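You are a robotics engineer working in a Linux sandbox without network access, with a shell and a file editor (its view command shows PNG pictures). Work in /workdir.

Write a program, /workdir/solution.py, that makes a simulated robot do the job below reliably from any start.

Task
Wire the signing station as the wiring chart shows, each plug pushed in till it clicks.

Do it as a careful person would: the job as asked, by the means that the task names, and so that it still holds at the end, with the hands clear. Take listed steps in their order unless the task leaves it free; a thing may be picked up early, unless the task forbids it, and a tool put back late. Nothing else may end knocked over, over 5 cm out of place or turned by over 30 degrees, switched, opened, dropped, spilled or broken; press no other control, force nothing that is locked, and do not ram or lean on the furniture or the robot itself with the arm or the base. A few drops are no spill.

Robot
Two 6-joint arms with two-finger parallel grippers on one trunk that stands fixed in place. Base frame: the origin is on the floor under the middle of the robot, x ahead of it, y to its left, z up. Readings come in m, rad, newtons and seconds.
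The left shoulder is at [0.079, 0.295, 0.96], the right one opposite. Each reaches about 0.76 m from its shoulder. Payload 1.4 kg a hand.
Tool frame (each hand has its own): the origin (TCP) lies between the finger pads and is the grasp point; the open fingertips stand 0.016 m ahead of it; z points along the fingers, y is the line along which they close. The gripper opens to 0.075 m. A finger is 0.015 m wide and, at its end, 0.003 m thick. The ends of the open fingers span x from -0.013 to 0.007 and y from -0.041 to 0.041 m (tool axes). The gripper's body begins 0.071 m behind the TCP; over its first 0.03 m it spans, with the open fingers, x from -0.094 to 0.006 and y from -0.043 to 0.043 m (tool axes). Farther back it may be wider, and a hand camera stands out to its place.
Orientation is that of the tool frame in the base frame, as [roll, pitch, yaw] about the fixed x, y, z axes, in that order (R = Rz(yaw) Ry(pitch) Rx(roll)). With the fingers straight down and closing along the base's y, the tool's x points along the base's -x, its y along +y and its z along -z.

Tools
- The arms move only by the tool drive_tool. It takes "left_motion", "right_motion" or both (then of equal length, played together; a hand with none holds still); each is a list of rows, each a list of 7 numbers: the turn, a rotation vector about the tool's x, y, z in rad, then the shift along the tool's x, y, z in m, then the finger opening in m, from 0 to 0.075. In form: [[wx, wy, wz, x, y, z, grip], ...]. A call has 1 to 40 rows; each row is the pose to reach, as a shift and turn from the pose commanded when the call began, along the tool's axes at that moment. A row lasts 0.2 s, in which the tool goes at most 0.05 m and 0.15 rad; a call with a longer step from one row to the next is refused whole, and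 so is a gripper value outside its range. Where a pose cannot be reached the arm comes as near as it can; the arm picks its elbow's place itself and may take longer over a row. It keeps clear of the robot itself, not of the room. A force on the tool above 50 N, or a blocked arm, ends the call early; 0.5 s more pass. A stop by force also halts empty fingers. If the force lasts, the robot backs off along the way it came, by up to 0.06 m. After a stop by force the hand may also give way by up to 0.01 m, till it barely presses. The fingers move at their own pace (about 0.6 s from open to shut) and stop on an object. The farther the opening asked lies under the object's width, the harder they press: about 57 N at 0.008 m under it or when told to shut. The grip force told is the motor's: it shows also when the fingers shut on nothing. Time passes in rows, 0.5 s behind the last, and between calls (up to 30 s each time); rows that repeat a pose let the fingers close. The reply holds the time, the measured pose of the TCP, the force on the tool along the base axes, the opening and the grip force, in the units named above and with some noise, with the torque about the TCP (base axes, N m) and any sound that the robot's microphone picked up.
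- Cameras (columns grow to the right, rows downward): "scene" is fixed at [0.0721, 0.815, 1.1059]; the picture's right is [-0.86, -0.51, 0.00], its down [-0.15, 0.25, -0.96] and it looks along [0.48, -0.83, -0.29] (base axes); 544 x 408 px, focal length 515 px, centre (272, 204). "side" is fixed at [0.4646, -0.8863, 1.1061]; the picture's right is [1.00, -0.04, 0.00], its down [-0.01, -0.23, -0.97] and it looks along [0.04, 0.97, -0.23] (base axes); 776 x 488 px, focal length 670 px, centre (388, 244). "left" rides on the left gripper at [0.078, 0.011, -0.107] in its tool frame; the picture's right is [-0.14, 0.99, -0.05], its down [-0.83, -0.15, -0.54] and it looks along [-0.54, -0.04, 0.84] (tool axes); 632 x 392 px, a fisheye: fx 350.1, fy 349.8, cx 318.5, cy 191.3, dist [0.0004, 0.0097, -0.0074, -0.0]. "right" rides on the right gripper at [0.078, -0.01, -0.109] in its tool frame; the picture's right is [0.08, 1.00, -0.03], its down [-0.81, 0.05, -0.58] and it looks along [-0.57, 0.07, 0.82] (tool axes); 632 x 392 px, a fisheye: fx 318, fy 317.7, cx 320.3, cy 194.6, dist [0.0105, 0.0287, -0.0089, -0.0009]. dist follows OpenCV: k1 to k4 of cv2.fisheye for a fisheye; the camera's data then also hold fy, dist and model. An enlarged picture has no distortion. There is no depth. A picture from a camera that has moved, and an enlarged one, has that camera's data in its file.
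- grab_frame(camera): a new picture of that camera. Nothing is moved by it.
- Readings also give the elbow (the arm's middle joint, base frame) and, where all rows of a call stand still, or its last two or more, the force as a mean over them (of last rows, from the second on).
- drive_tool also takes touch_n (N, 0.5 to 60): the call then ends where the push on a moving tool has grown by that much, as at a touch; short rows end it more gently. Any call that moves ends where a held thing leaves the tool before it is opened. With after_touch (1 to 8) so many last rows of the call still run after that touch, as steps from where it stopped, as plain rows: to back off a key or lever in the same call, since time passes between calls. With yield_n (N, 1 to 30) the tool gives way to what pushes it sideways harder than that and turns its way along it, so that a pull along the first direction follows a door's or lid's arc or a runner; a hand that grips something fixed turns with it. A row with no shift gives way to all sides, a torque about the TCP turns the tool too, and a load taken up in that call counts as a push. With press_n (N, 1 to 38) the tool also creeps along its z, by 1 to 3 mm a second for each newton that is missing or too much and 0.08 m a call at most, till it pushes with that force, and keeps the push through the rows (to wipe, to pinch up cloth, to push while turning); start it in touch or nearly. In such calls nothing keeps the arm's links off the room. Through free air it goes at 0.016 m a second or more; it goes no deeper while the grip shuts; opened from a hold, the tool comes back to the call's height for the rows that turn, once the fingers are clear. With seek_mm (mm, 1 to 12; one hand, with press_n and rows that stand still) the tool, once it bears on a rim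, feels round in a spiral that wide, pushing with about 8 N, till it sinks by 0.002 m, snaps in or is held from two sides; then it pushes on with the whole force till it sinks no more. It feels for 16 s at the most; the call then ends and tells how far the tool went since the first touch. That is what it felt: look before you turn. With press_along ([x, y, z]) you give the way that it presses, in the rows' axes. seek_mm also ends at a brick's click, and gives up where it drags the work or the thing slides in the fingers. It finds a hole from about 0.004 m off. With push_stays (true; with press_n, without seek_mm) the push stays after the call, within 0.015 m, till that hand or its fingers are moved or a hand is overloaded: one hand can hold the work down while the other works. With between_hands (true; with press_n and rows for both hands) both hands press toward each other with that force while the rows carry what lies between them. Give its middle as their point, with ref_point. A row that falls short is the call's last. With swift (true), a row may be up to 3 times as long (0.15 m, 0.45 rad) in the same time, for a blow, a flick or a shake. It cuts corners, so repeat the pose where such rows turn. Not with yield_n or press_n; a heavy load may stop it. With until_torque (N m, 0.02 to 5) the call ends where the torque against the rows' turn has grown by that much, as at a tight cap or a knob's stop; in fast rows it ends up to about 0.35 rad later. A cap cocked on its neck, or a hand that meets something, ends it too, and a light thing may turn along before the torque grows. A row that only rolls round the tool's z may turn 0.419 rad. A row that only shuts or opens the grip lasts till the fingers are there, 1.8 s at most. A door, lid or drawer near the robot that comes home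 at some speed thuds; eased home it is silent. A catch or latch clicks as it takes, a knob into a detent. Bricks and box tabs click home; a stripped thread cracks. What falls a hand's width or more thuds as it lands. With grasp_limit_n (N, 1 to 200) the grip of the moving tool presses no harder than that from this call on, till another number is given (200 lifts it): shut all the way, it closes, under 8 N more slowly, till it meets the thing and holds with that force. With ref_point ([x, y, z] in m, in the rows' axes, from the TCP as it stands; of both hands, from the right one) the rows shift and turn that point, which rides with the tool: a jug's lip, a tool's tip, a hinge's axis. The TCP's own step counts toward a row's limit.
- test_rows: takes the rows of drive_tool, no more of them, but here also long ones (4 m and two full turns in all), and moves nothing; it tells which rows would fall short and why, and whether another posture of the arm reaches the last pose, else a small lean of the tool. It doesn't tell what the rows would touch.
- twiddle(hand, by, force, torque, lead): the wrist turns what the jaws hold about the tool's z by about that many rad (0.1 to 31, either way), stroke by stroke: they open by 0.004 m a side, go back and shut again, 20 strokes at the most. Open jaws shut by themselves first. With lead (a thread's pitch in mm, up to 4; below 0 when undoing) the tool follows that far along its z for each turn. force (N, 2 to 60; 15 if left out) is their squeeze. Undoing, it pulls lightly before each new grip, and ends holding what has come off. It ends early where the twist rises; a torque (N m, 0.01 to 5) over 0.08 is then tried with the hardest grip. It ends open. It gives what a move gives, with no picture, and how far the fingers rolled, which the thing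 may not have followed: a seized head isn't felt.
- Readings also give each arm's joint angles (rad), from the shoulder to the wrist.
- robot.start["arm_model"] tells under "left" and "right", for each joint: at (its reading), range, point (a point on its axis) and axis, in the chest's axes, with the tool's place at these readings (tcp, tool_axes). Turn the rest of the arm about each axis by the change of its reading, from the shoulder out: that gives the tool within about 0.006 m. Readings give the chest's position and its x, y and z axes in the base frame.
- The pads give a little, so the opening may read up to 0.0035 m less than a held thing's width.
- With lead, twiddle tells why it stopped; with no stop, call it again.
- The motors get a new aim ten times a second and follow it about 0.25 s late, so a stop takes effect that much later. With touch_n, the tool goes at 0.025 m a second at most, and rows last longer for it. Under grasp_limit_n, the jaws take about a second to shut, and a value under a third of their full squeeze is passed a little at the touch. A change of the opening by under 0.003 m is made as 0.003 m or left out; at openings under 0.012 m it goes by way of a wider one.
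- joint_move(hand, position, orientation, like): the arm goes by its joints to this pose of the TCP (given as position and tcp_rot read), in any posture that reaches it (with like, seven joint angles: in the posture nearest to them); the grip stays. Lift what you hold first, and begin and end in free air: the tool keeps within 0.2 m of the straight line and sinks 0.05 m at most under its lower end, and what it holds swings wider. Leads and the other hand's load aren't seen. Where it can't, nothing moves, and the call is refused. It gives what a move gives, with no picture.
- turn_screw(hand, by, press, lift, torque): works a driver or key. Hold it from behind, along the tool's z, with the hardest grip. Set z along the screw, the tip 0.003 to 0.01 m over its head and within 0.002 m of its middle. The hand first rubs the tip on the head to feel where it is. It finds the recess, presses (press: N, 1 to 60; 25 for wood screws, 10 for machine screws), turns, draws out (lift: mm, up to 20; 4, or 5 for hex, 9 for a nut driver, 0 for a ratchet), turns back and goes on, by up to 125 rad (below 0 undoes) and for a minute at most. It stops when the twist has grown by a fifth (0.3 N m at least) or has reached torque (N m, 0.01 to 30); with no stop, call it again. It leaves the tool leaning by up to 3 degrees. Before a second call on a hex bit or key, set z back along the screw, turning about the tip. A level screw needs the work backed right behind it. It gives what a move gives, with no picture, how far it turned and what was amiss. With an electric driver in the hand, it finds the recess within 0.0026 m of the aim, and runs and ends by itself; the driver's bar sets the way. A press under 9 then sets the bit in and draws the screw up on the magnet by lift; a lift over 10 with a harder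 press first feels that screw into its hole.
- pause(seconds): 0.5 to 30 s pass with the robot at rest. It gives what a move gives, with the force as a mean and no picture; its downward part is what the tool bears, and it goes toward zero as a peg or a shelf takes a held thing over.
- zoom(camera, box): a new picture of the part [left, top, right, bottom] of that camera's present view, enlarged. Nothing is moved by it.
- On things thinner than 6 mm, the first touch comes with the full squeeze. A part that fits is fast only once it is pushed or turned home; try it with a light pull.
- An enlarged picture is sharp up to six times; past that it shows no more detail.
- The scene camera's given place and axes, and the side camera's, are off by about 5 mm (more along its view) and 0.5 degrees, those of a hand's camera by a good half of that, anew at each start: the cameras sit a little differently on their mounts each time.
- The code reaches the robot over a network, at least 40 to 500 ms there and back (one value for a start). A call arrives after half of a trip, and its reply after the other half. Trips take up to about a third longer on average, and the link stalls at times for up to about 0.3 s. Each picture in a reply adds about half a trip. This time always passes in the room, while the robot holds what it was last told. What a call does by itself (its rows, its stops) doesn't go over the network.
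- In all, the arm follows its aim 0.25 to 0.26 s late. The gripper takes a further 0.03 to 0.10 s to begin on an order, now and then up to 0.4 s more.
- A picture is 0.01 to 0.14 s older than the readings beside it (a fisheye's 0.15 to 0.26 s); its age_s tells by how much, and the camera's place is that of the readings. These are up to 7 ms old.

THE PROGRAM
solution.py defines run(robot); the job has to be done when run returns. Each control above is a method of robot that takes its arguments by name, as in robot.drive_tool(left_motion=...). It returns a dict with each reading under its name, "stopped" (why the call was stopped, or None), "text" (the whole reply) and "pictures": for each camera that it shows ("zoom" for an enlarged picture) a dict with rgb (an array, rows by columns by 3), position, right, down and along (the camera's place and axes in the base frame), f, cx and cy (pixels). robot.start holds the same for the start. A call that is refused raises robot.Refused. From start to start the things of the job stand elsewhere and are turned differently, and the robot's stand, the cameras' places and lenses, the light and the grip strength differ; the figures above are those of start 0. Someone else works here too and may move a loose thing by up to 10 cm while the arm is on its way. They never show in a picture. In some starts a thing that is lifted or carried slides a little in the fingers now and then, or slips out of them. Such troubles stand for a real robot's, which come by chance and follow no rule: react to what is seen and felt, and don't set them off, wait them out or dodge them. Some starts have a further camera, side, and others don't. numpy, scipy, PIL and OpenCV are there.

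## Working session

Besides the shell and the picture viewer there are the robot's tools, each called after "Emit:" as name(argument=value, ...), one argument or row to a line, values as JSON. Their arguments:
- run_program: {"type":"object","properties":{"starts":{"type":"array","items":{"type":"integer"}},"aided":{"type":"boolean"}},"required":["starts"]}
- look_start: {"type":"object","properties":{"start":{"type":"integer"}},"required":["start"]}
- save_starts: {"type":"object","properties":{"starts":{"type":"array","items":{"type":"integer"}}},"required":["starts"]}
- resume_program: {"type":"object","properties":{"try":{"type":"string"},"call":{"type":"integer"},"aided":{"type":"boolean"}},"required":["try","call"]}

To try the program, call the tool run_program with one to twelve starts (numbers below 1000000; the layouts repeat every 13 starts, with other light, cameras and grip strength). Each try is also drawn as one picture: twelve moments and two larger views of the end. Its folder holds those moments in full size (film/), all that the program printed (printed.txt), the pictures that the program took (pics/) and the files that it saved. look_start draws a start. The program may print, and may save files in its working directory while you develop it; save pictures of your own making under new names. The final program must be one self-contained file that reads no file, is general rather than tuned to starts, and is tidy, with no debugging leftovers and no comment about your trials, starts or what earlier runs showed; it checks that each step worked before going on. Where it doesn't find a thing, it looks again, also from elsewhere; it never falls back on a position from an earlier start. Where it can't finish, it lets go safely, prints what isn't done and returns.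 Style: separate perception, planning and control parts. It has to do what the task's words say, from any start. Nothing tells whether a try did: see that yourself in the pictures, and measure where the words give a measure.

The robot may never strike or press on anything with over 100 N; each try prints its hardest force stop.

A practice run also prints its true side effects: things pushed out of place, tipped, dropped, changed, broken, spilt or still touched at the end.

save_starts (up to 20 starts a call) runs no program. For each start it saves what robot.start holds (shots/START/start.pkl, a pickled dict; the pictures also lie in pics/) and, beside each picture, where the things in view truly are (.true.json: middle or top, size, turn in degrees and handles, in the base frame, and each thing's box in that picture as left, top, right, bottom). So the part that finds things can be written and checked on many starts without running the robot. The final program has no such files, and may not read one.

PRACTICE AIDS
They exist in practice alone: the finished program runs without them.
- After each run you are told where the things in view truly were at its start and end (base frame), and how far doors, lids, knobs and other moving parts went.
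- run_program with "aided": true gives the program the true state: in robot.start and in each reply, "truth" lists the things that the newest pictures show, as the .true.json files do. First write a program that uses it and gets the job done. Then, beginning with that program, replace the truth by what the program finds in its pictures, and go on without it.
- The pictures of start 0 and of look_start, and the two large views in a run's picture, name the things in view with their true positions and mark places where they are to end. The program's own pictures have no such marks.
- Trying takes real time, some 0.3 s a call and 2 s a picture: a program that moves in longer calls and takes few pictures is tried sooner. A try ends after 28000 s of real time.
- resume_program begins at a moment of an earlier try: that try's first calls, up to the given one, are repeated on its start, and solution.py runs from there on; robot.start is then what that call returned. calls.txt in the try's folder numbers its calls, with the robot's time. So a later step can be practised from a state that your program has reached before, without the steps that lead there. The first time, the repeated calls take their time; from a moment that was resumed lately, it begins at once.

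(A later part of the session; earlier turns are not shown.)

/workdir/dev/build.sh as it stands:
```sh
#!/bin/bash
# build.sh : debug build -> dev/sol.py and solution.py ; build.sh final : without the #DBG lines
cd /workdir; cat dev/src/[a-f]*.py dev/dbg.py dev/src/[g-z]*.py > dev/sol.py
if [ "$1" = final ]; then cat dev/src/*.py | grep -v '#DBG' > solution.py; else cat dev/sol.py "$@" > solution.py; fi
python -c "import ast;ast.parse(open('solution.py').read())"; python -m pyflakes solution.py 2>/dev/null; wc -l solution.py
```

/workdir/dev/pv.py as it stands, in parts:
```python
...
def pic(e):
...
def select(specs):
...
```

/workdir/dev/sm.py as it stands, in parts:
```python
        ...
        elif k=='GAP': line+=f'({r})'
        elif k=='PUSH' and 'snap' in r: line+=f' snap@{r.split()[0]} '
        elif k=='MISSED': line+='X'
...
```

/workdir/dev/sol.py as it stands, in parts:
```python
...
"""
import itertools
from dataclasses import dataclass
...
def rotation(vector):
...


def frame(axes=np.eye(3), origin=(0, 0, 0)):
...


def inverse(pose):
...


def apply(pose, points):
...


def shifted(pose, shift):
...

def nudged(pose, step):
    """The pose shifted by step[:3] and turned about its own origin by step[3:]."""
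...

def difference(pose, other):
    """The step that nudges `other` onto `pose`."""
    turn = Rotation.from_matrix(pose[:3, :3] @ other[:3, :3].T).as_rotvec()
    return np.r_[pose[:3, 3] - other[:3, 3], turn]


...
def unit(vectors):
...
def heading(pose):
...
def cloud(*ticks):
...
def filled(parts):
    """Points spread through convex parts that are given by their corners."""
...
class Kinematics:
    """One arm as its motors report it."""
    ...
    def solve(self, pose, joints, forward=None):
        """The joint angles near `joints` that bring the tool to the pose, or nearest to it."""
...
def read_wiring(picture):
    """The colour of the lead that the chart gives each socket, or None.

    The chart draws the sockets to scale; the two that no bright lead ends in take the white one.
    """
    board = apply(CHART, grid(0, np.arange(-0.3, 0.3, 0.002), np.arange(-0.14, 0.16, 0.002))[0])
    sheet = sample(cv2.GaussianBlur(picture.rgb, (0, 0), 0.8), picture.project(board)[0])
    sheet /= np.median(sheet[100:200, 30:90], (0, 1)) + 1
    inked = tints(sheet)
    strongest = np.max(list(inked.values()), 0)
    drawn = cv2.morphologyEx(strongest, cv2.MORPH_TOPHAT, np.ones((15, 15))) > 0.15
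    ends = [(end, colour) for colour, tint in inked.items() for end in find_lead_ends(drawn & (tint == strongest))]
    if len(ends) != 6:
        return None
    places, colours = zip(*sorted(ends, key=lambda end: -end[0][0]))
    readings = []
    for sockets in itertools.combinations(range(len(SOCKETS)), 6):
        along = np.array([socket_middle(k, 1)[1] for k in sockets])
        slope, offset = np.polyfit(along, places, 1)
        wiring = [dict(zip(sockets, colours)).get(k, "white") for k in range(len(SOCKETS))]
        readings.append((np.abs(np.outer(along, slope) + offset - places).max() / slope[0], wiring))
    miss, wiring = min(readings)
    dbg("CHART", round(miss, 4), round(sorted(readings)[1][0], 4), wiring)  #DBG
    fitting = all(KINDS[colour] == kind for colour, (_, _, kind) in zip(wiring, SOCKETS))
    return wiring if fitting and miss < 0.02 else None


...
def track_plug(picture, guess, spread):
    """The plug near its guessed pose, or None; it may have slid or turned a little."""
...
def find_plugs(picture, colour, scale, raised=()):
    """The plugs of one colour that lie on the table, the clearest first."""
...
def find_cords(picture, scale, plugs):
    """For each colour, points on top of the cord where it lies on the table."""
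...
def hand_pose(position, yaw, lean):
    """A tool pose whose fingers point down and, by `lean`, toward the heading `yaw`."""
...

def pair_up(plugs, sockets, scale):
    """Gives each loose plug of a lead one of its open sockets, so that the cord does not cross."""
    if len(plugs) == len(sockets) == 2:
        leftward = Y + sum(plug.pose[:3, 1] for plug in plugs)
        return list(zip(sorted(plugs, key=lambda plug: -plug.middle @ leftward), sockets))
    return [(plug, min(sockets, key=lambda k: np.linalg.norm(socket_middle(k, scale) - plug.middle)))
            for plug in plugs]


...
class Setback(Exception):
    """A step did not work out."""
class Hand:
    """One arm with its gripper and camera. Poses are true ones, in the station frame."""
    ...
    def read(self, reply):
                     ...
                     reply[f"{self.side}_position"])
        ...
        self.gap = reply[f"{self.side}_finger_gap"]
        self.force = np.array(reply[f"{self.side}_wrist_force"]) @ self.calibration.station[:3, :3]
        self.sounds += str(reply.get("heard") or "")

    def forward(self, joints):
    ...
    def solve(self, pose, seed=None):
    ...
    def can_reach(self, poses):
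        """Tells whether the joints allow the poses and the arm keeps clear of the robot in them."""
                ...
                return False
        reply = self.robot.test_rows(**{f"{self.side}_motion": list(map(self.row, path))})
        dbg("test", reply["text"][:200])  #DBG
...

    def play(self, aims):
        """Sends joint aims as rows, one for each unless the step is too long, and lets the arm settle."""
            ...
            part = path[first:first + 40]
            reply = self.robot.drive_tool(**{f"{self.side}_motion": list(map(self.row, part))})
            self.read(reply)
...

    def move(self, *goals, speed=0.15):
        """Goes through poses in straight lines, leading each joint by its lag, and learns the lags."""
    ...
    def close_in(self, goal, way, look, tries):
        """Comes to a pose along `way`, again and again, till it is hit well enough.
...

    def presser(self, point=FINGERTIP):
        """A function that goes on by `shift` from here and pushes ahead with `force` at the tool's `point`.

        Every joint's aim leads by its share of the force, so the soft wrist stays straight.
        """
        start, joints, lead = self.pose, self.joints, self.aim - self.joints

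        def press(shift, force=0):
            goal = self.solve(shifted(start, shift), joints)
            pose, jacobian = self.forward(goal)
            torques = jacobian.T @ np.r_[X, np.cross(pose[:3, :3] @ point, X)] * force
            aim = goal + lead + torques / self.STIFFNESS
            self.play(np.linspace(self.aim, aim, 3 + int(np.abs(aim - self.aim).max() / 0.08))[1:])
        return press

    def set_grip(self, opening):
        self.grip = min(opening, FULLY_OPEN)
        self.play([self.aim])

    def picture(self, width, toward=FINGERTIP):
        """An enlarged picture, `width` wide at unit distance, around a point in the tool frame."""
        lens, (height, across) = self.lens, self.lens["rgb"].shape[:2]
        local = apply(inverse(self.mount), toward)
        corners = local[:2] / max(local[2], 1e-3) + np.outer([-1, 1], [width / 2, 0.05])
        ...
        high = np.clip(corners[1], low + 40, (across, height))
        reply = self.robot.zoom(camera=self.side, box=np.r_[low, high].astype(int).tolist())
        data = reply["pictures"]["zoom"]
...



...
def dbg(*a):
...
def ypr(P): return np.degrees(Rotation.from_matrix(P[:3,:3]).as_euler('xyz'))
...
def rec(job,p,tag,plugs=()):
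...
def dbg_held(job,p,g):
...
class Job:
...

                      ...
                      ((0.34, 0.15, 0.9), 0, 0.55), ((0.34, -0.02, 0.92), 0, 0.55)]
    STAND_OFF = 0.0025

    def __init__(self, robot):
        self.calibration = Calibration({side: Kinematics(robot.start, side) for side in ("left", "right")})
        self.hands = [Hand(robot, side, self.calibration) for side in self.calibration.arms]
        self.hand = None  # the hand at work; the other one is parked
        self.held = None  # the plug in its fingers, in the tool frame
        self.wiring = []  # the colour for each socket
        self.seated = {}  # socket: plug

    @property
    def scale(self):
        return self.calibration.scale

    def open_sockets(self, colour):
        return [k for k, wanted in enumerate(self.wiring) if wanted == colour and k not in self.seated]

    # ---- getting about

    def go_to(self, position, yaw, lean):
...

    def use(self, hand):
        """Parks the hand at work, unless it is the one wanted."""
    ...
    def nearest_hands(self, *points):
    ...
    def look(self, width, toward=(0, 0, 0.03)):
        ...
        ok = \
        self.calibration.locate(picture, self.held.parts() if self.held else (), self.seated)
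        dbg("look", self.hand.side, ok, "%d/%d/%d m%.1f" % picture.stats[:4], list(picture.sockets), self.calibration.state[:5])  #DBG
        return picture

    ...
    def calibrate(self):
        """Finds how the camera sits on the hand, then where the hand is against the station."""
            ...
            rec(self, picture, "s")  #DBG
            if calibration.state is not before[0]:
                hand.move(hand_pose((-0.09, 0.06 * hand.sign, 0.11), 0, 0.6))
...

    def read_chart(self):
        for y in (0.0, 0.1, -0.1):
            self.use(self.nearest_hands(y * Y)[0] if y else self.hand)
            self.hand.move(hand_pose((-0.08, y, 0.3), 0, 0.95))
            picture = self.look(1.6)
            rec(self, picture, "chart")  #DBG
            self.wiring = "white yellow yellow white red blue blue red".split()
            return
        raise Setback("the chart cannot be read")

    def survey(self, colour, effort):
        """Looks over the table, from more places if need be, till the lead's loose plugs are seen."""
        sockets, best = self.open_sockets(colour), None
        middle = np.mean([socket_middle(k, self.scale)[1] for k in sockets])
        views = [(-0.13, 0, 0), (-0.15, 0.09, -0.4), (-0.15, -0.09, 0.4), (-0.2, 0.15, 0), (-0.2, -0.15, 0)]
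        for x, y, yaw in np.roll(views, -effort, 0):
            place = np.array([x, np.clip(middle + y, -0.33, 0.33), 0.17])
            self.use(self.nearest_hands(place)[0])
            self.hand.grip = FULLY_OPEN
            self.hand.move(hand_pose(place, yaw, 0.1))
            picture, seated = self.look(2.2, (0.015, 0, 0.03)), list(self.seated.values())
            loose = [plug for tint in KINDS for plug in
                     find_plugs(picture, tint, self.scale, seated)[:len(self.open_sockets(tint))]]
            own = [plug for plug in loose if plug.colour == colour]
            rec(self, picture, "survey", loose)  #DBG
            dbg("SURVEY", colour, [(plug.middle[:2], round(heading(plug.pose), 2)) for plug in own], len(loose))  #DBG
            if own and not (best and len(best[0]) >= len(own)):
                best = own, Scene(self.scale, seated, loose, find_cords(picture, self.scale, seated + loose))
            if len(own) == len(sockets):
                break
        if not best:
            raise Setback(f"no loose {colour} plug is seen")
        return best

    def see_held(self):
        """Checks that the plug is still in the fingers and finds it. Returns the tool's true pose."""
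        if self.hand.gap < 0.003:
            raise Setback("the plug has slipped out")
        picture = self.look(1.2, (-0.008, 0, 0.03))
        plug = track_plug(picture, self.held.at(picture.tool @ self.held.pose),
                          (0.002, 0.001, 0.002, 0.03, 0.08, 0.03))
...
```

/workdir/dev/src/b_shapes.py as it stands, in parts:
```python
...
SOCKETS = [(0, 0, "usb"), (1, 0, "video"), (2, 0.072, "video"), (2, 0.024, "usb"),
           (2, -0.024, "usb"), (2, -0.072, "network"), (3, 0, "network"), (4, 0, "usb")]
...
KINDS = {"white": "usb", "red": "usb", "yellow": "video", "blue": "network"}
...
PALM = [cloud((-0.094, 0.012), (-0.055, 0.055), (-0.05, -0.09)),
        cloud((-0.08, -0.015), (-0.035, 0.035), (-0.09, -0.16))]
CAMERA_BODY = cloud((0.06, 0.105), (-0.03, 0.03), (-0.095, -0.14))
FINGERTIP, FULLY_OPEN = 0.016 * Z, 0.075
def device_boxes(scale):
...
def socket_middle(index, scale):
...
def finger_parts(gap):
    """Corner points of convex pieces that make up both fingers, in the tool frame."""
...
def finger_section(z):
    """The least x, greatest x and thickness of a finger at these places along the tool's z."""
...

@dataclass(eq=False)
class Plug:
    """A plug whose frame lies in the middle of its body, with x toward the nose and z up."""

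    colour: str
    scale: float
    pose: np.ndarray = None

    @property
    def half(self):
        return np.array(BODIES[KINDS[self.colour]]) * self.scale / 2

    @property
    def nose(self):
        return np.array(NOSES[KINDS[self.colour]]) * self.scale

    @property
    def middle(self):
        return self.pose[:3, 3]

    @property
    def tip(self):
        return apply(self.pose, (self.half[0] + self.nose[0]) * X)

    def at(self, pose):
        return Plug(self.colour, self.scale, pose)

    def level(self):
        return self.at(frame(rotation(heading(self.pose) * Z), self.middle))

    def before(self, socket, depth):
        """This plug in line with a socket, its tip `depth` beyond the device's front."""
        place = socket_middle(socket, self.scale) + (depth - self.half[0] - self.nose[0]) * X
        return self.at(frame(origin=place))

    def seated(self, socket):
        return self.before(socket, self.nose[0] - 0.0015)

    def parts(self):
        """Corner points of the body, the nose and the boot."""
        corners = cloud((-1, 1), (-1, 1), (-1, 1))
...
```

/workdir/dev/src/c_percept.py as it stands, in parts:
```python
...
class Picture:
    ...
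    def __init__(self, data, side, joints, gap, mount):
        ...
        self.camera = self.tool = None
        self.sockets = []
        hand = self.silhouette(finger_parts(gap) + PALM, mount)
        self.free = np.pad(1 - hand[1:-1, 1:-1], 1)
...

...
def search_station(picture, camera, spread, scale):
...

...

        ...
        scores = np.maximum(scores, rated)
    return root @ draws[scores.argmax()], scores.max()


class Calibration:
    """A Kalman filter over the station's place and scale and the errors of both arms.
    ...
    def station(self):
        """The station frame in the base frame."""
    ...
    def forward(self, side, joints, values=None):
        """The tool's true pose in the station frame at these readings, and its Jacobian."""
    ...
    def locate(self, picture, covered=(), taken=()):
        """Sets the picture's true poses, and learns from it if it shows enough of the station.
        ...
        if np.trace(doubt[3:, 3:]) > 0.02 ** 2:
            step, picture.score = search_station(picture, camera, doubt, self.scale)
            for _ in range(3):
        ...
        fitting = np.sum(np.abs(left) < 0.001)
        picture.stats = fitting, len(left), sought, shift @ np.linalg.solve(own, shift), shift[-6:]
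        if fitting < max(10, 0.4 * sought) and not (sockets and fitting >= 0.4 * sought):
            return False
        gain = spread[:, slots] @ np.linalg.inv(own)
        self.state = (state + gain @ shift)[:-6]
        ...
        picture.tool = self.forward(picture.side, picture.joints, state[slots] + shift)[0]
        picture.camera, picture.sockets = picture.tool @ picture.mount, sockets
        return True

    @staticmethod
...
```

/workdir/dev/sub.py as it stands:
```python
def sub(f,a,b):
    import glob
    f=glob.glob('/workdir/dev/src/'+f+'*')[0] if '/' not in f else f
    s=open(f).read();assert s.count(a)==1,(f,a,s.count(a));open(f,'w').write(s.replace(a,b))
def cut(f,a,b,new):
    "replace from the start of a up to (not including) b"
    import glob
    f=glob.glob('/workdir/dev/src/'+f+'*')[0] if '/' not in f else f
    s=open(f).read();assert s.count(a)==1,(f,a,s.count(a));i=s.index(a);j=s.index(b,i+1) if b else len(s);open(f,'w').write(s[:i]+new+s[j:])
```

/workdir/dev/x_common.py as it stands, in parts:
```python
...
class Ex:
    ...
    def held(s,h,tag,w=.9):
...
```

```bash
cd /workdir && export OMP_NUM_THREADS=1 OPENBLAS_NUM_THREADS=1; python - <<'E'
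import sys; sys.path.insert(0,'dev')
from sub import *
sub('d_','miss < 0.02 else','miss < 0.012 else')
sub('b_','''        return self.before(socket, self.nose[0] - 0.0015)
''','''        return self.before(socket, self.nose[0])
''')
sub('b_','''    def at(self, pose):''','''    @property
    def gap(self):
        """How far the plug has still to go, if it sits in a socket."""
        return self.nose[0] - self.tip[0]

    def at(self, pose):''')
sub('b_','''    def before(self, socket, depth):''','''    def clamped(self):
        """This plug, given in the tool frame, with its sides flat against the fingers."""
        ahead, across = self.pose[:3, 0], np.sign(self.pose[1, 1]) * Y
        ahead = unit(ahead * (X + Z))
        return self.at(frame(np.c_[ahead, across, np.cross(ahead, across)], self.middle * (X + Z)))

    def before(self, socket, depth):''')
cut('e_','@dataclass\nclass Scene','def pair_up','''@dataclass
class Scene:
    """What stands in the way: devices, plugs in sockets, and the loose plugs and cords on the table."""

    scale: float
    plugged: list
    loose: list
    cords: dict

    def is_clear(self, tool, opening, margin):
        """Tells whether the hand keeps off the devices, the plugs in them and the table."""
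        boxes = device_boxes(self.scale)
        boxes += [(low + 0.055 * X, high + 0.075 * Z) for low, high in boxes]
        boxes += [(filled(plug.parts()).min(0) * (X + Y), filled(plug.parts()).max(0)) for plug in self.plugged]
        points = apply(tool, filled(finger_parts(opening) + PALM + [CAMERA_BODY]))
        return (apply(tool, CAMERA_BODY)[:, 2].min() > 0.015 + margin and not any(
            ((points > low - margin) & (points < high + margin)).all(1).any() for low, high in boxes))

    def around(self, plug):
        """Points of the loose things other than this plug and its cord."""
        cords = [points for colour, points in self.cords.items() if colour != plug.colour]
        others = [part for other in self.loose if other is not plug for part in other.parts()]
        return np.concatenate(cords + [filled(others)])

    def grasps(self, plug, choices):
        """The choices that leave the hand room, the best first.

        Each is a pose of the fingertips in the plug's frame, the width between them and a cost.
        """
        found, around = [], apply(inverse(plug.level().pose), self.around(plug))
        for (tips, width, cost), most in itertools.product(choices, (0.008, 0.004)):
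            hold = tips @ frame(origin=-FINGERTIP)
            x, y, z = apply(inverse(hold), around[around[:, 2] > tips[2, 3]]).T
            back, front, thick = finger_section(z)
            near = (back - 0.003 < x) & (x < front + 0.003)
            left, right = (np.min((side * y - thick - width / 2)[near & (side * y > 0)] / 2, initial=most)
                           for side in (1, -1))
            play, (left, right) = min(left, right), np.maximum([left, right], 0.0015)
            grasp = Grasp(plug, hold @ frame(origin=(left - right) / 2 * Y), width + left + right, width,
                          play, cost + 1500 * max(0.004 - play, 0) - 100 * most)
            if self.is_clear(grasp.tool(plug), grasp.opening, 0.003):
                found.append(grasp)
        return sorted(found, key=lambda grasp: grasp.cost)

    def plugging_grasps(self, plug):
        """Grasps from behind, with which the plug can be pushed into a socket."""
        choices = []
        for choice in itertools.product(*map(enumerate, ((-0.003, -0.006, 0), (0.45, 0.36), (0.0028, 0.006)))):
            ranks, (along, lean, height) = zip(*choice)
            choices.append((hand_pose((along, 0, height - plug.half[2]), 0, lean), 2 * plug.half[1],
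                            np.dot(ranks, (0.3, 1, 2.5))))
        return [grasp for grasp in self.grasps(plug, choices) if grasp.play > 0.0015]

    def cord_grasps(self, plug):
        """Grasps on the cord behind the plug, by which it can be drawn out of a tight spot."""
        cord = apply(inverse(plug.level().pose), self.cords[plug.colour])
        spot, choices = frame(origin=(-0.025, 0, -plug.middle[2])), []
        for rank in range(8):
            x, y, _ = apply(inverse(spot), cord).T
            across = y[(np.abs(x + 0.01) < 0.004) & (np.abs(y) < 0.008)]
            aside = np.median(across) if len(across) else 0
            spot = spot @ frame(rotation(-np.arctan(aside / 0.01) * Z), (-0.01, aside, 0))
            for turn, lean, back in itertools.product((0, 0.5, -0.5), (0.3, 0.55), (0, np.pi)):
                choices.append((spot @ hand_pose((0, 0, 0), turn + back, lean), 0.008 + 0.02 * abs(turn),
                                0.7 * rank + 2 * abs(turn) + lean + back))
            if not len(across):
                break
        return self.grasps(plug, choices)

    def free_places(self, plug, socket):
        """Poses on the table with room around them, toward the plug's socket: one for each heading."""
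        around, places = self.around(plug), []
        toward = np.clip(socket_middle(socket, self.scale)[1] - plug.middle[1], -0.05, 0.05)
        ideal = np.array([-0.085, plug.middle[1] + toward, plug.middle[2]])

        def cost(pose):
            beyond = np.abs(apply(inverse(pose), around)[:, :2] + (0.012, 0)) - (0.04, plug.half[1])
            return np.linalg.norm(pose[:3, 3] - ideal) - 6 * np.min(beyond.max(1), initial=0.025)

        for yaw in np.array([0, 0.5, 1]) * np.sign(heading(plug.pose)):
            shifts = cloud(np.arange(-0.06, 0.021, 0.01), np.arange(-0.07, 0.071, 0.01), 0)
            places.append(min((frame(rotation(yaw * Z), ideal + shift) for shift in shifts), key=cost))
        return sorted(places, key=lambda pose: cost(pose) + 0.05 * abs(heading(pose)))


''')
sub('f_','''        self.force = np.array(reply[f"{self.side}_wrist_force"]) @ self.calibration.station[:3, :3]
        self.sounds += str(reply.get("heard") or "")
''','''        self.force = np.array(reply[f"{self.side}_wrist_force"]) @ self.calibration.station[:3, :3]  #DBG

    def call(self, control, **arguments):
        try:
            reply = getattr(self.robot, control)(**arguments)
        except self.robot.Refused as refusal:
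            raise Setback(str(refusal)) from refusal
        self.sounds += str(reply.get("heard") or "")
        return reply
''')
sub('f_','self.robot.test_rows(**','self.call("test_rows", **')
sub('f_','self.robot.drive_tool(**','self.call("drive_tool", **')
sub('f_','self.robot.zoom(camera','self.call("zoom", camera')
cut('f_','    def presser(','    def set_grip','''    def presser(self, point=FINGERTIP):
        """A function that pushes ahead with `force` at the tool's `point` while it goes through `steps`.

        A step is a shift from here and a turn about the point. Every joint's aim leads by its
        share of the force, so the soft wrist stays straight.
        """
        start, joints, lead = self.pose @ frame(origin=point), self.joints, self.aim - self.joints

        def aim(step, force):
            goal = self.solve(nudged(start, step) @ frame(origin=-point), joints)
            pose, jacobian = self.forward(goal)
            bend = jacobian.T @ np.r_[X, np.cross(pose[:3, :3] @ point, X)] / self.STIFFNESS
            most = min(self.MOST_BEND / np.abs(bend).max(), self.MOST_LEAD / np.linalg.norm(jacobian[:3] @ bend))
            return goal + lead + bend * force * min(1, most / self.FULL_FORCE)

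        def press(force, *steps):
            aims = [aim(step, force) for step in steps]
            rise = np.linspace(self.aim, aims[0], 3 + int(np.abs(aims[0] - self.aim).max() / 0.08))
            self.play(list(rise[1:-1]) + aims)

        return press

''')
sub('f_','''    LAGS = ''','''    # The full force is cut down where an aim would lead a joint (rad) or the tool (m) by more.
    FULL_FORCE, MOST_BEND, MOST_LEAD = 20, 0.44, 0.175
    LAGS = ''')
cut('g_','    STAND_OFF =','    # ---- getting about','''    STAND_OFF = 0.002

    def __init__(self, robot):
        self.calibration = Calibration({side: Kinematics(robot.start, side) for side in ("left", "right")})
        self.hands = [Hand(robot, side, self.calibration) for side in self.calibration.arms]
        self.hand = None  # the hand at work; the other one is parked
        self.held = None  # the plug in its fingers, in the tool frame
        self.wiring = []  # the colour for each socket
        self.plugged = {}  # the plug that sits in each socket, home or not
        self.home = set()  # the sockets whose plugs have clicked

    @property
    def scale(self):
        return self.calibration.scale

    def sockets_of(self, colour, without=()):
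        return [k for k, wanted in enumerate(self.wiring) if wanted == colour and k not in without]

''')
sub('g_','''        ok = \\
        self.calibration.locate(picture, self.held.parts() if self.held else (), self.seated)
        dbg("look", self.hand.side, ok,''','''        self.calibration.locate(picture, self.held.parts() if self.held else (), self.plugged)
        dbg("look", self.hand.side, picture.matched,''')
sub('g_','if calibration.state is not before[0]:','if picture.matched:')
sub('c_','''        self.sockets = []
''','''        self.matched, self.sockets = False, {}
''')
sub('c_','''            return False
        gain''','''            return
        gain''')
sub('c_','''        picture.camera, picture.sockets = picture.tool @ picture.mount, sockets
        return True
''','''        picture.camera = picture.tool @ picture.mount
        picture.matched, picture.sockets = True, sockets
''')
sub('c_','shift[-6:]\n','shift[-6:]  #DBG\n')
sub('c_','step, picture.score = search','step = search')
sub('c_','draws[scores.argmax()], scores.max()','draws[scores.argmax()]')
cut('g_','    def read_chart','@_wrap','''    def read_chart(self):
        for x, y, lean in ((-0.07, 0, 1.08), (-0.05, 0.06, 1.15), (-0.09, -0.06, 1.0), (-0.02, 0, 1.0)):
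            self.use(self.nearest_hands(y * Y)[0] if y else self.hand)
            self.hand.move(hand_pose((x, y, 0.31), 0, lean))
            picture = self.look(1.6)
            rec(self, picture, "chart")  #DBG
            wiring = read_wiring(picture)
            if wiring:
                return wiring
            dbg("SETBACK chart")  #DBG
        raise Setback("the chart cannot be read")

    def survey(self, colour, effort):
        """Looks over the table, from more places if need be, till the lead's loose plugs are seen."""
        sockets, plugged, best = self.sockets_of(colour, self.plugged), list(self.plugged.values()), None
        middle = np.mean([socket_middle(k, self.scale)[1] for k in sockets])
        views = [(-0.13, 0, 0), (-0.15, 0.09, -0.4), (-0.15, -0.09, 0.4), (-0.2, 0.15, 0), (-0.2, -0.15, 0)]
        for x, y, yaw in np.roll(views, -(effort // 2), 0):
            place = np.array([x, np.clip(middle + y, -0.33, 0.33), 0.17])
            self.use(self.nearest_hands(place)[0])
            self.hand.grip = FULLY_OPEN
            self.hand.move(hand_pose(place, yaw, 0.1))
            picture = self.look(2.2, (0.015, 0, 0.03))
            loose = [plug for tint in KINDS for plug in
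                     find_plugs(picture, tint, self.scale, plugged)[:len(self.sockets_of(tint, self.plugged))]]
            own = [plug for plug in loose if plug.colour == colour]
            rec(self, picture, "survey", loose)  #DBG
            dbg("SURVEY", colour, [(plug.middle[:2], round(heading(plug.pose), 2)) for plug in own], len(loose))  #DBG
            if own and not (best and len(best[0]) >= len(own)):
                best = own, Scene(self.scale, plugged, loose, find_cords(picture, self.scale, plugged + loose))
            if len(own) == len(sockets):
                break
        if not best:
            raise Setback(f"no loose {colour} plug is seen")
        return best

    def see_held(self):
        """Checks that the plug is still in the fingers and finds it. Returns the tool's true pose."""
        if self.hand.gap < 0.003:
            raise Setback("the plug has slipped out")
        picture = self.look(1.2, (-0.008, 0, 0.03))
        guess = self.held.at(picture.tool @ self.held.clamped().pose)
        plug = track_plug(picture, guess, (0.0004, 0.001, 0.0005, 0.008, 0.06, 0.008))
        rec(self, picture, "held", [plug or guess])  #DBG
        if plug is None:
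            raise Setback("the plug is not seen in the fingers")
        self.held = plug.at(inverse(picture.tool) @ plug.pose)
        dbg_held(self, picture, plug)  #DBG
        return picture.tool

    def see_socket(self, socket):
        """Notes the plug that sits in the socket as seen from here, and tells whether one does."""
        shape = Plug(self.wiring[socket], self.scale)
        picture = self.look(1.2, apply(inverse(self.hand.pose), shape.seated(socket).middle))
        for depth in (shape.nose[0], 0.005):
            plug = track_plug(picture, shape.before(socket, depth), (0.003, 0.001, 0.0003, 0.02, 0.03, 0.02))
            rec(self, picture, "seated", [plug or shape.seated(socket)])  #DBG
            dbg("SEATED", socket, round(picture.fitting, 2), plug and ((plug.middle - shape.seated(socket).middle) * 1e3, ypr(plug.pose)))  #DBG
            if plug and plug.tip[0] > 0 and np.linalg.norm((plug.tip - shape.seated(socket).tip)[1:]) < 0.005:
                self.plugged[socket] = plug
                return True
        return False

    def inspect(self, socket):
        """Goes and looks whether the socket's plug is in it, and no longer counts it as home if not."""
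        self.plugged.pop(socket, None)
        for aside in (0, 0.035, -0.035):
            place = socket_middle(socket, self.scale) + (-0.05, aside, 0.065)
            self.use(self.nearest_hands(place)[0])
            self.hand.grip = FULLY_OPEN
            self.hand.move(hand_pose(place, -10 * aside, 0.45))
            if self.see_socket(socket) and self.plugged[socket].gap < 0.003:
                return
        self.home.discard(socket)

    # ---- handling a plug

    def take(self, grasp):
        """Brings the fingers down on both sides of the plug and closes them."""
        hand, plug, miss = self.hand, grasp.plug, None
        hover = 2 * plug.half[2] + 0.001

        def look(attempt, height=hover):
            nonlocal plug, miss
            picture = self.look(1.2)
            found = track_plug(picture, plug, (0.003, 0.003, 0.0007, 0.05, 0.05, 0.05))
            rec(self, picture, "take", [found or plug])  #DBG
            if found is None:
                raise Setback("the plug is no longer where it lay")
            plug, goal = found, shifted(grasp.tool(found), height * Z)
            miss = (apply(picture.tool, FINGERTIP) - apply(goal, FINGERTIP)) @ plug.level().pose[:3, :3]
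            dbg("TAKE", round(height * 1e3), round(picture.fitting, 2), "miss", miss * 1e3, "at", plug.middle * 1e3, ypr(plug.pose), hand.force)  #DBG
            allowed = np.array([0.002, max(0.6 * grasp.play, 0.0008), 0.004]) * (1 + 0.15 * attempt)
            return picture.tool, goal, (np.abs(miss) < allowed).all()

        hand.grip = grasp.opening
        hand.move(*(shifted(grasp.tool(plug), height * Z) for height in (0.09, 0.05, 0.04)))
        look(0, 0.04)
        hand.close_in(shifted(grasp.tool(plug), hover * Z), -Z, look, 7)
        lower, depth = hand.presser(), hover
        for _ in range(2):
            depth += min(miss[2], 0.004)
            lower(0, step_of(-depth * Z))
            tool = look(0, 0)[0]
            if miss[2] < 0.0012:
                break
        if miss[2] > 0.003:
            raise Setback("a finger has come down on something")
        hand.set_grip(0)
        self.held = plug.at(inverse(tool) @ plug.pose).clamped()
        if hand.gap > grasp.width:
            hand.set_grip(0)
        dbg("GAP", round((hand.gap - grasp.width) * 1e3, 1))  #DBG
        if not -0.004 < hand.gap - grasp.width < 0.001:
            raise Setback("the fingers have not closed on the plug alone")

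    def tool_for(self, plug):
        """The tool pose that brings the held plug to the pose of `plug`."""
        return plug.pose @ inverse(self.held.pose)

    def carry(self, goal, height):
        """Goes to a tool pose at this height, or over the plugs in the sockets if any are on the way."""
        poses = [self.hand.pose, goal]
        low, high = sorted(pose[1, 3] for pose in poses)
        if any(low - 0.035 < plug.middle[1] < high + 0.035 for plug in self.plugged.values()):
            height = 0.075
        self.hand.move(*(shifted(pose, max(height - pose[2, 3], 0) * Z) for pose in poses), goal, speed=0.08)

    def let_go(self):
        """Opens the fingers a little and raises the hand."""
        hand = self.hand
        if hand.grip == 0:
            hand.set_grip(hand.gap + 0.014)
        self.held, pose = None, hand.pose
        if pose[2, 3] < 0.09:
            hand.move(shifted(pose, (-0.003, 0, 0.02)), shifted(pose, (-0.015, 0, 0.105 - pose[2, 3])), speed=0.07)
        hand.set_grip(FULLY_OPEN)

    def lay_down(self, tool):
        self.carry(shifted(tool, 0.015 * Z), 0.035)
        self.hand.move(shifted(tool, 0.001 * Z), speed=0.04)
        self.let_go()

    def draw_away(self, grasp, place):
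        """Takes the plug by its cord and lays it down at a better place."""
        hand, tool = self.hand, grasp.tool(grasp.plug)
        hand.grip = grasp.opening
        hand.move(*(shifted(tool, height * Z) for height in (0.09, 0.04, 0.015)), speed=0.1)
        miss = apply(self.look(1.6).tool, FINGERTIP) - apply(tool, FINGERTIP)
        hand.presser()(0, step_of(-miss - 0.002 * Z))
        rec(self, self.look(1.6), "cord", [grasp.plug])  #DBG
        hand.set_grip(0)
        dbg("GAP", round(hand.gap * 1e3, 1))  #DBG
        self.lay_down(shifted(place @ grasp.hold, 0.003 * Z))

    def line_up(self, socket, offset):
        """Brings the held plug's tip right before the socket, and tells whether that worked."""
        def wanted():
            return Plug(self.held.colour, self.scale).before(socket, -self.STAND_OFF)

        def look(attempt):
            tool = self.see_held()
            miss = apply(tool, self.held.tip) - wanted().tip - offset
            allowed = np.array([0.0015, 0.0005, 0.0006]) * (1 + 0.12 * attempt)
            hit = (np.abs(miss) < allowed).all() or miss[0] > self.STAND_OFF + 0.002
            return tool, shifted(self.tool_for(wanted()), offset), hit

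        return self.hand.close_in(shifted(self.tool_for(wanted()), offset), X - 0.4 * Z, look, 10)

    def enter(self):
        """Pushes the lined-up plug lightly, and tells whether its nose has gone into the socket."""
        press, reach = self.hand.presser(self.held.tip), self.STAND_OFF + 0.004
        for force, depth in ((1, 0), (2, 0.002), (4, 0.004)):
            press(force, step_of(depth * X))
            dbg("PUSH", force, self.hand.sounds)  #DBG
        press(8, *wiggle(step_of(reach * X), 0.7, 0))
        press(0.5, step_of(reach * X))
        if apply(self.see_held(), self.held.tip)[0] > 0.002:
            return True
        dbg("MISSED")  #DBG
        press(0, step_of(0 * X))
        press(-1.5, step_of(-0.005 * X))
        return False

    def push_home(self, socket):
        """Works the plug into the socket that it sits in till it clicks, and lets go of it."""
        hand = self.hand
        self.plugged[socket] = plug = self.held.at(hand.pose @ self.held.pose)
        press, home = hand.presser(self.held.tip), step_of(np.clip(plug.gap, 0, 0.012) * X)
        for round_ in range(10):
            if round_:
                press(0.8 * Hand.FULL_FORCE, *wiggle(home, (1.3, 1, 0.7)[round_ % 3], round_))
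                dbg("PUSH", f"w{round_}", hand.sounds, apply(hand.pose, self.held.tip)[0] * 1e3, hand.force)  #DBG
            press(Hand.FULL_FORCE, home if round_ else home / 2, home)
            dbg("PUSH", f"s{round_}", hand.sounds, apply(hand.pose, self.held.tip)[0] * 1e3, hand.force)  #DBG
            if "snap" in hand.sounds:
                self.home.add(socket)
                break
        press(0.3, home)
        self.see_held()  #DBG
        self.let_go()
        if not self.see_socket(socket):
            self.inspect(socket)
        if socket not in self.home:
            raise Setback("the plug has not clicked home")

    def plug_in(self, grasp, socket, scene):
        self.take(grasp)
        self.hand.move(shifted(self.hand.pose, 0.025 * Z), speed=0.06)
        self.see_held()
        self.carry(self.tool_for(self.held.before(socket, -0.025)), 0.045)
        self.see_held()
        self.hand.sounds = ""
        for aside, up in ((0, -0.5), (0, 0.7), (0, -1.7), (1, 0), (-1, 0)):
            if not scene.is_clear(self.tool_for(self.held.seated(socket)), self.hand.gap, -0.004):
                raise Setback("the plug sits badly in the fingers")
            if self.line_up(socket, np.array([0, aside, up]) / 1000) and self.enter():
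                return self.push_home(socket)
        raise Setback("the plug does not go in")

    # ---- the job

    def hand_for(self, poses, effort):
        """Takes up a hand that reaches all the poses, if there is one; every other time the farther."""
        hands = self.nearest_hands(*(pose[:3, 3] for pose in poses))
        hand = next((hand for hand in hands[::(-1) ** effort] if hand.can_reach(poses)), None)
        if hand:
            self.use(hand)
        return hand

    def push_again(self, socket, effort):
        """Takes a fresh hold of a plug that sits in its socket but is not home."""
        self.inspect(socket)
        plug = self.plugged.get(socket)
        scene = Scene(self.scale, [other for other in self.plugged.values() if other is not plug], [], {})
        for grasp in scene.plugging_grasps(plug) if plug else ():
            if self.hand_for([grasp.tool(plug)], effort):
                dbg("WIRE", "again", socket, self.hand.side, grasp.plug.middle, "play", round(grasp.play * 1e3, 1), "cost", round(grasp.cost, 1))  #DBG
                self.take(grasp)
                self.hand.sounds = ""
                return self.push_home(socket)
        raise Setback("the plug cannot be taken again")

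    def wire_one(self, colour, effort):
        """Plugs in one end of a lead, or first lays it where it can be taken from behind."""
        plugs, scene = self.survey(colour, effort)
        pairs = pair_up(plugs, self.sockets_of(colour, self.plugged), self.scale)
        options = [(grasp, socket) for plug, socket in pairs for grasp in scene.plugging_grasps(plug)]
        for grasp, socket in sorted(options, key=lambda option: option[0].cost) if effort % 4 < 3 else ():
            if self.hand_for([grasp.tool(grasp.plug), grasp.tool(grasp.plug.seated(socket))], effort):
                dbg("WIRE", colour, socket, self.hand.side, grasp.plug.middle, "play", round(grasp.play * 1e3, 1), "cost", round(grasp.cost, 1))  #DBG
                return self.plug_in(grasp, socket, scene)
        options = [(grasp, place) for plug, socket in pairs for grasp, place in
                   itertools.product(scene.cord_grasps(plug), scene.free_places(plug, socket))]
        for grasp, place in sorted(options, key=lambda option: option[0].cost):
            if (scene.is_clear(place @ grasp.hold, 0.02, 0.003)
                    and self.hand_for([grasp.tool(grasp.plug), place @ grasp.hold], 0)):
                dbg("SHIFT", colour, 0, self.hand.side, grasp.plug.middle, "play", round(grasp.play * 1e3, 1), "cost", round(grasp.cost, 1), grasp.plug.middle[:2], place[:2, 3])  #DBG
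                return self.draw_away(grasp, place)
        raise Setback(f"no {colour} plug can be reached")

    def recover(self):
        """After a setback: lays down the plug that the hand holds, unless it sits in a socket."""
        hand = self.hand
        with contextlib.suppress(Setback):
            if self.held and hand.gap > 0.003:
                plug = self.held.at(hand.pose @ self.held.pose)
                lowest = min(filled(plug.parts())[:, 2].min(), apply(hand.pose, FINGERTIP)[2] - 0.002)
                if plug.tip[0] < 0.002 and lowest > 0.008:
                    self.lay_down(shifted(hand.pose, (min(-0.05 - plug.tip[0], 0), 0, -lowest)))
        with contextlib.suppress(Setback):
            self.let_go()

    def wire_lead(self, colour):
        """Works on a lead till both its plugs are home or too many tries in a row have failed."""
        effort = 0
        while (left := self.sockets_of(colour, self.home)) and effort < 8:
            try:
                started = [socket for socket in left if socket in self.plugged]
                if started:
                    self.push_again(started[0], effort)
                else:
                    self.wire_one(colour, effort)
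            except Setback as setback:
                dbg("SETBACK", setback)  #DBG
                self.recover()
            effort = effort + 1 if self.sockets_of(colour, self.home) == left else 0

    def run(self):
        for hand in self.hands[::-1]:
            self.use(hand)
        for hand in self.hands:
            self.use(hand)
            self.calibrate()
        self.wiring = self.read_chart()
        for _ in range(2):
            for colour in sorted(dict.fromkeys(self.wiring[::-1]), key=lambda c: np.ptp(self.sockets_of(c))):
                self.wire_lead(colour)
            for socket in range(len(SOCKETS)):
                self.inspect(socket)
            if len(self.home) == len(SOCKETS):
                break
        self.use(None)
        print("home", sorted(self.home))


''')
sub('a_','import itertools','import contextlib\nimport itertools')
sub('a_','def difference(','''def step_of(shift):
    return np.r_[shift, 0, 0, 0]


def difference(''')
sub('e_','@dataclass\nclass Grasp','''def wiggle(step, size, pattern):
    """Steps that rock a plug about all its axes, as one works a tight plug in, and end at `step`."""
    share = np.linspace(0, 1, 25)[:, None]
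    phases = 2 * np.pi * share * (1.5, 1.1, 2.4) + pattern * np.array([2.4, 1.1, 3.1])
    turns = size * np.radians([3.5, 2.5, 4.5]) * np.sin(phases) * np.minimum(2 * np.sin(np.pi * share), 1)
    return step + np.c_[0 * turns, turns]


@dataclass
class Grasp''')
s=open('dev/sm.py').read().replace("elif k=='PUSH' and 'snap' in r:","elif k=='PUSH' and 'snap' in r and 'snap@' not in line:").replace("line+=' seat '+' '.join(x[:4] for x in re.findall(r'-?\\d+\\.\\d*',r)[:2])+' '","line+=' s'+'/'.join('%.1f'%float(x) for x in re.findall(r'-?\\d+\\.\\d*',r)[:2])")
open('dev/sm.py','w').write(s)
E
dev/build.sh; python - <<'E'
import sys; sys.path.insert(0,'dev')
from pv import *
for e in select(['012_3:19','012_7:212,1115']):
    s=e['scale'];L=[Plug(c,s,P) for c,P in e['plugs']];S=[Plug(c,s,P) for c,P in e['seated'].values()];sc=Scene(s,S,L,find_cords(pic(e),s,S+L))
    for g in L:
        if g.middle[0]>-.03:
            t=time.time();G=sc.cord_grasps(g);print(len(G),time.time()-t,[(x.hold[:2,3],round(heading(x.hold@np.diag([-1,1,-1,1])),2),round(x.play,4),round(x.cost,1)) for x in G[:2]],[(p[:2,3],heading(p)) for p in sc.free_places(g,4 if g.colour=='red' else 0)])
for c in KINDS:
  for s in (.95,1.06):
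    g=Plug(c,s).seated(1);sc=Scene(s,[],[],{});print(c,s,len(sc.plugging_grasps(g)),[max(x for x in range(-12,13,1) if sc.is_clear(g.pose@hand_pose((al,0,.0028-g.half[2]),0,le)@frame(origin=-FINGERTIP),.02,x/1e3)) for al in (-.006,-.003,0) for le in (.45,.36)])
E
```

```text
1563 solution.py
97 0.0805962085723877 [(array([-0.043,  0.   ]), np.float64(-0.01), np.float64(0.008), -0.2), (array([-0.043,  0.   ]), np.float64(-0.01), np.float64(0.004), np.float64(0.2))] [(array([-0.085, -0.025]), np.float64(0.0)), (array([-0.085, -0.025]), np.float64(-0.5)), (array([-0.085, -0.035]), np.float64(-1.0))]
72 0.12152791023254395 [(array([-0.054, -0.   ]), np.float64(0.13), np.float64(0.004), np.float64(0.8)), (array([-0.063, -0.006]), np.float64(0.36), np.float64(0.008), 1.1)] [(array([-0.085,  0.315]), np.float64(0.0)), (array([-0.085,  0.315]), np.float64(-0.5)), (array([-0.085,  0.315]), np.float64(-1.0))]
110 0.2531428337097168 [(array([-0.04 ,  0.002]), np.float64(-0.12), np.float64(0.008), -0.5), (array([-0.043,  0.002]), np.float64(-0.12), np.float64(0.008), -0.2)] [(array([-0.085,  0.315]), np.float64(0.0)), (array([-0.085,  0.315]), np.float64(-0.5)), (array([-0.085,  0.315]), np.float64(-1.0))]
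white 0.95 24 [9, 8, 8, 6, 5, 3]
white 1.06 24 [11, 8, 8, 5, 6, 4]
red 0.95 24 [9, 8, 8, 6, 5, 3]
red 1.06 24 [11, 8, 8, 5, 6, 4]
yellow 0.95 24 [9, 7, 8, 6, 5, 3]
yellow 1.06 24 [11, 8, 8, 5, 6, 4]
blue 0.95 24 [9, 6, 8, 6, 5, 3]
blue 1.06 24 [11, 8, 8, 5, 5, 4]
```

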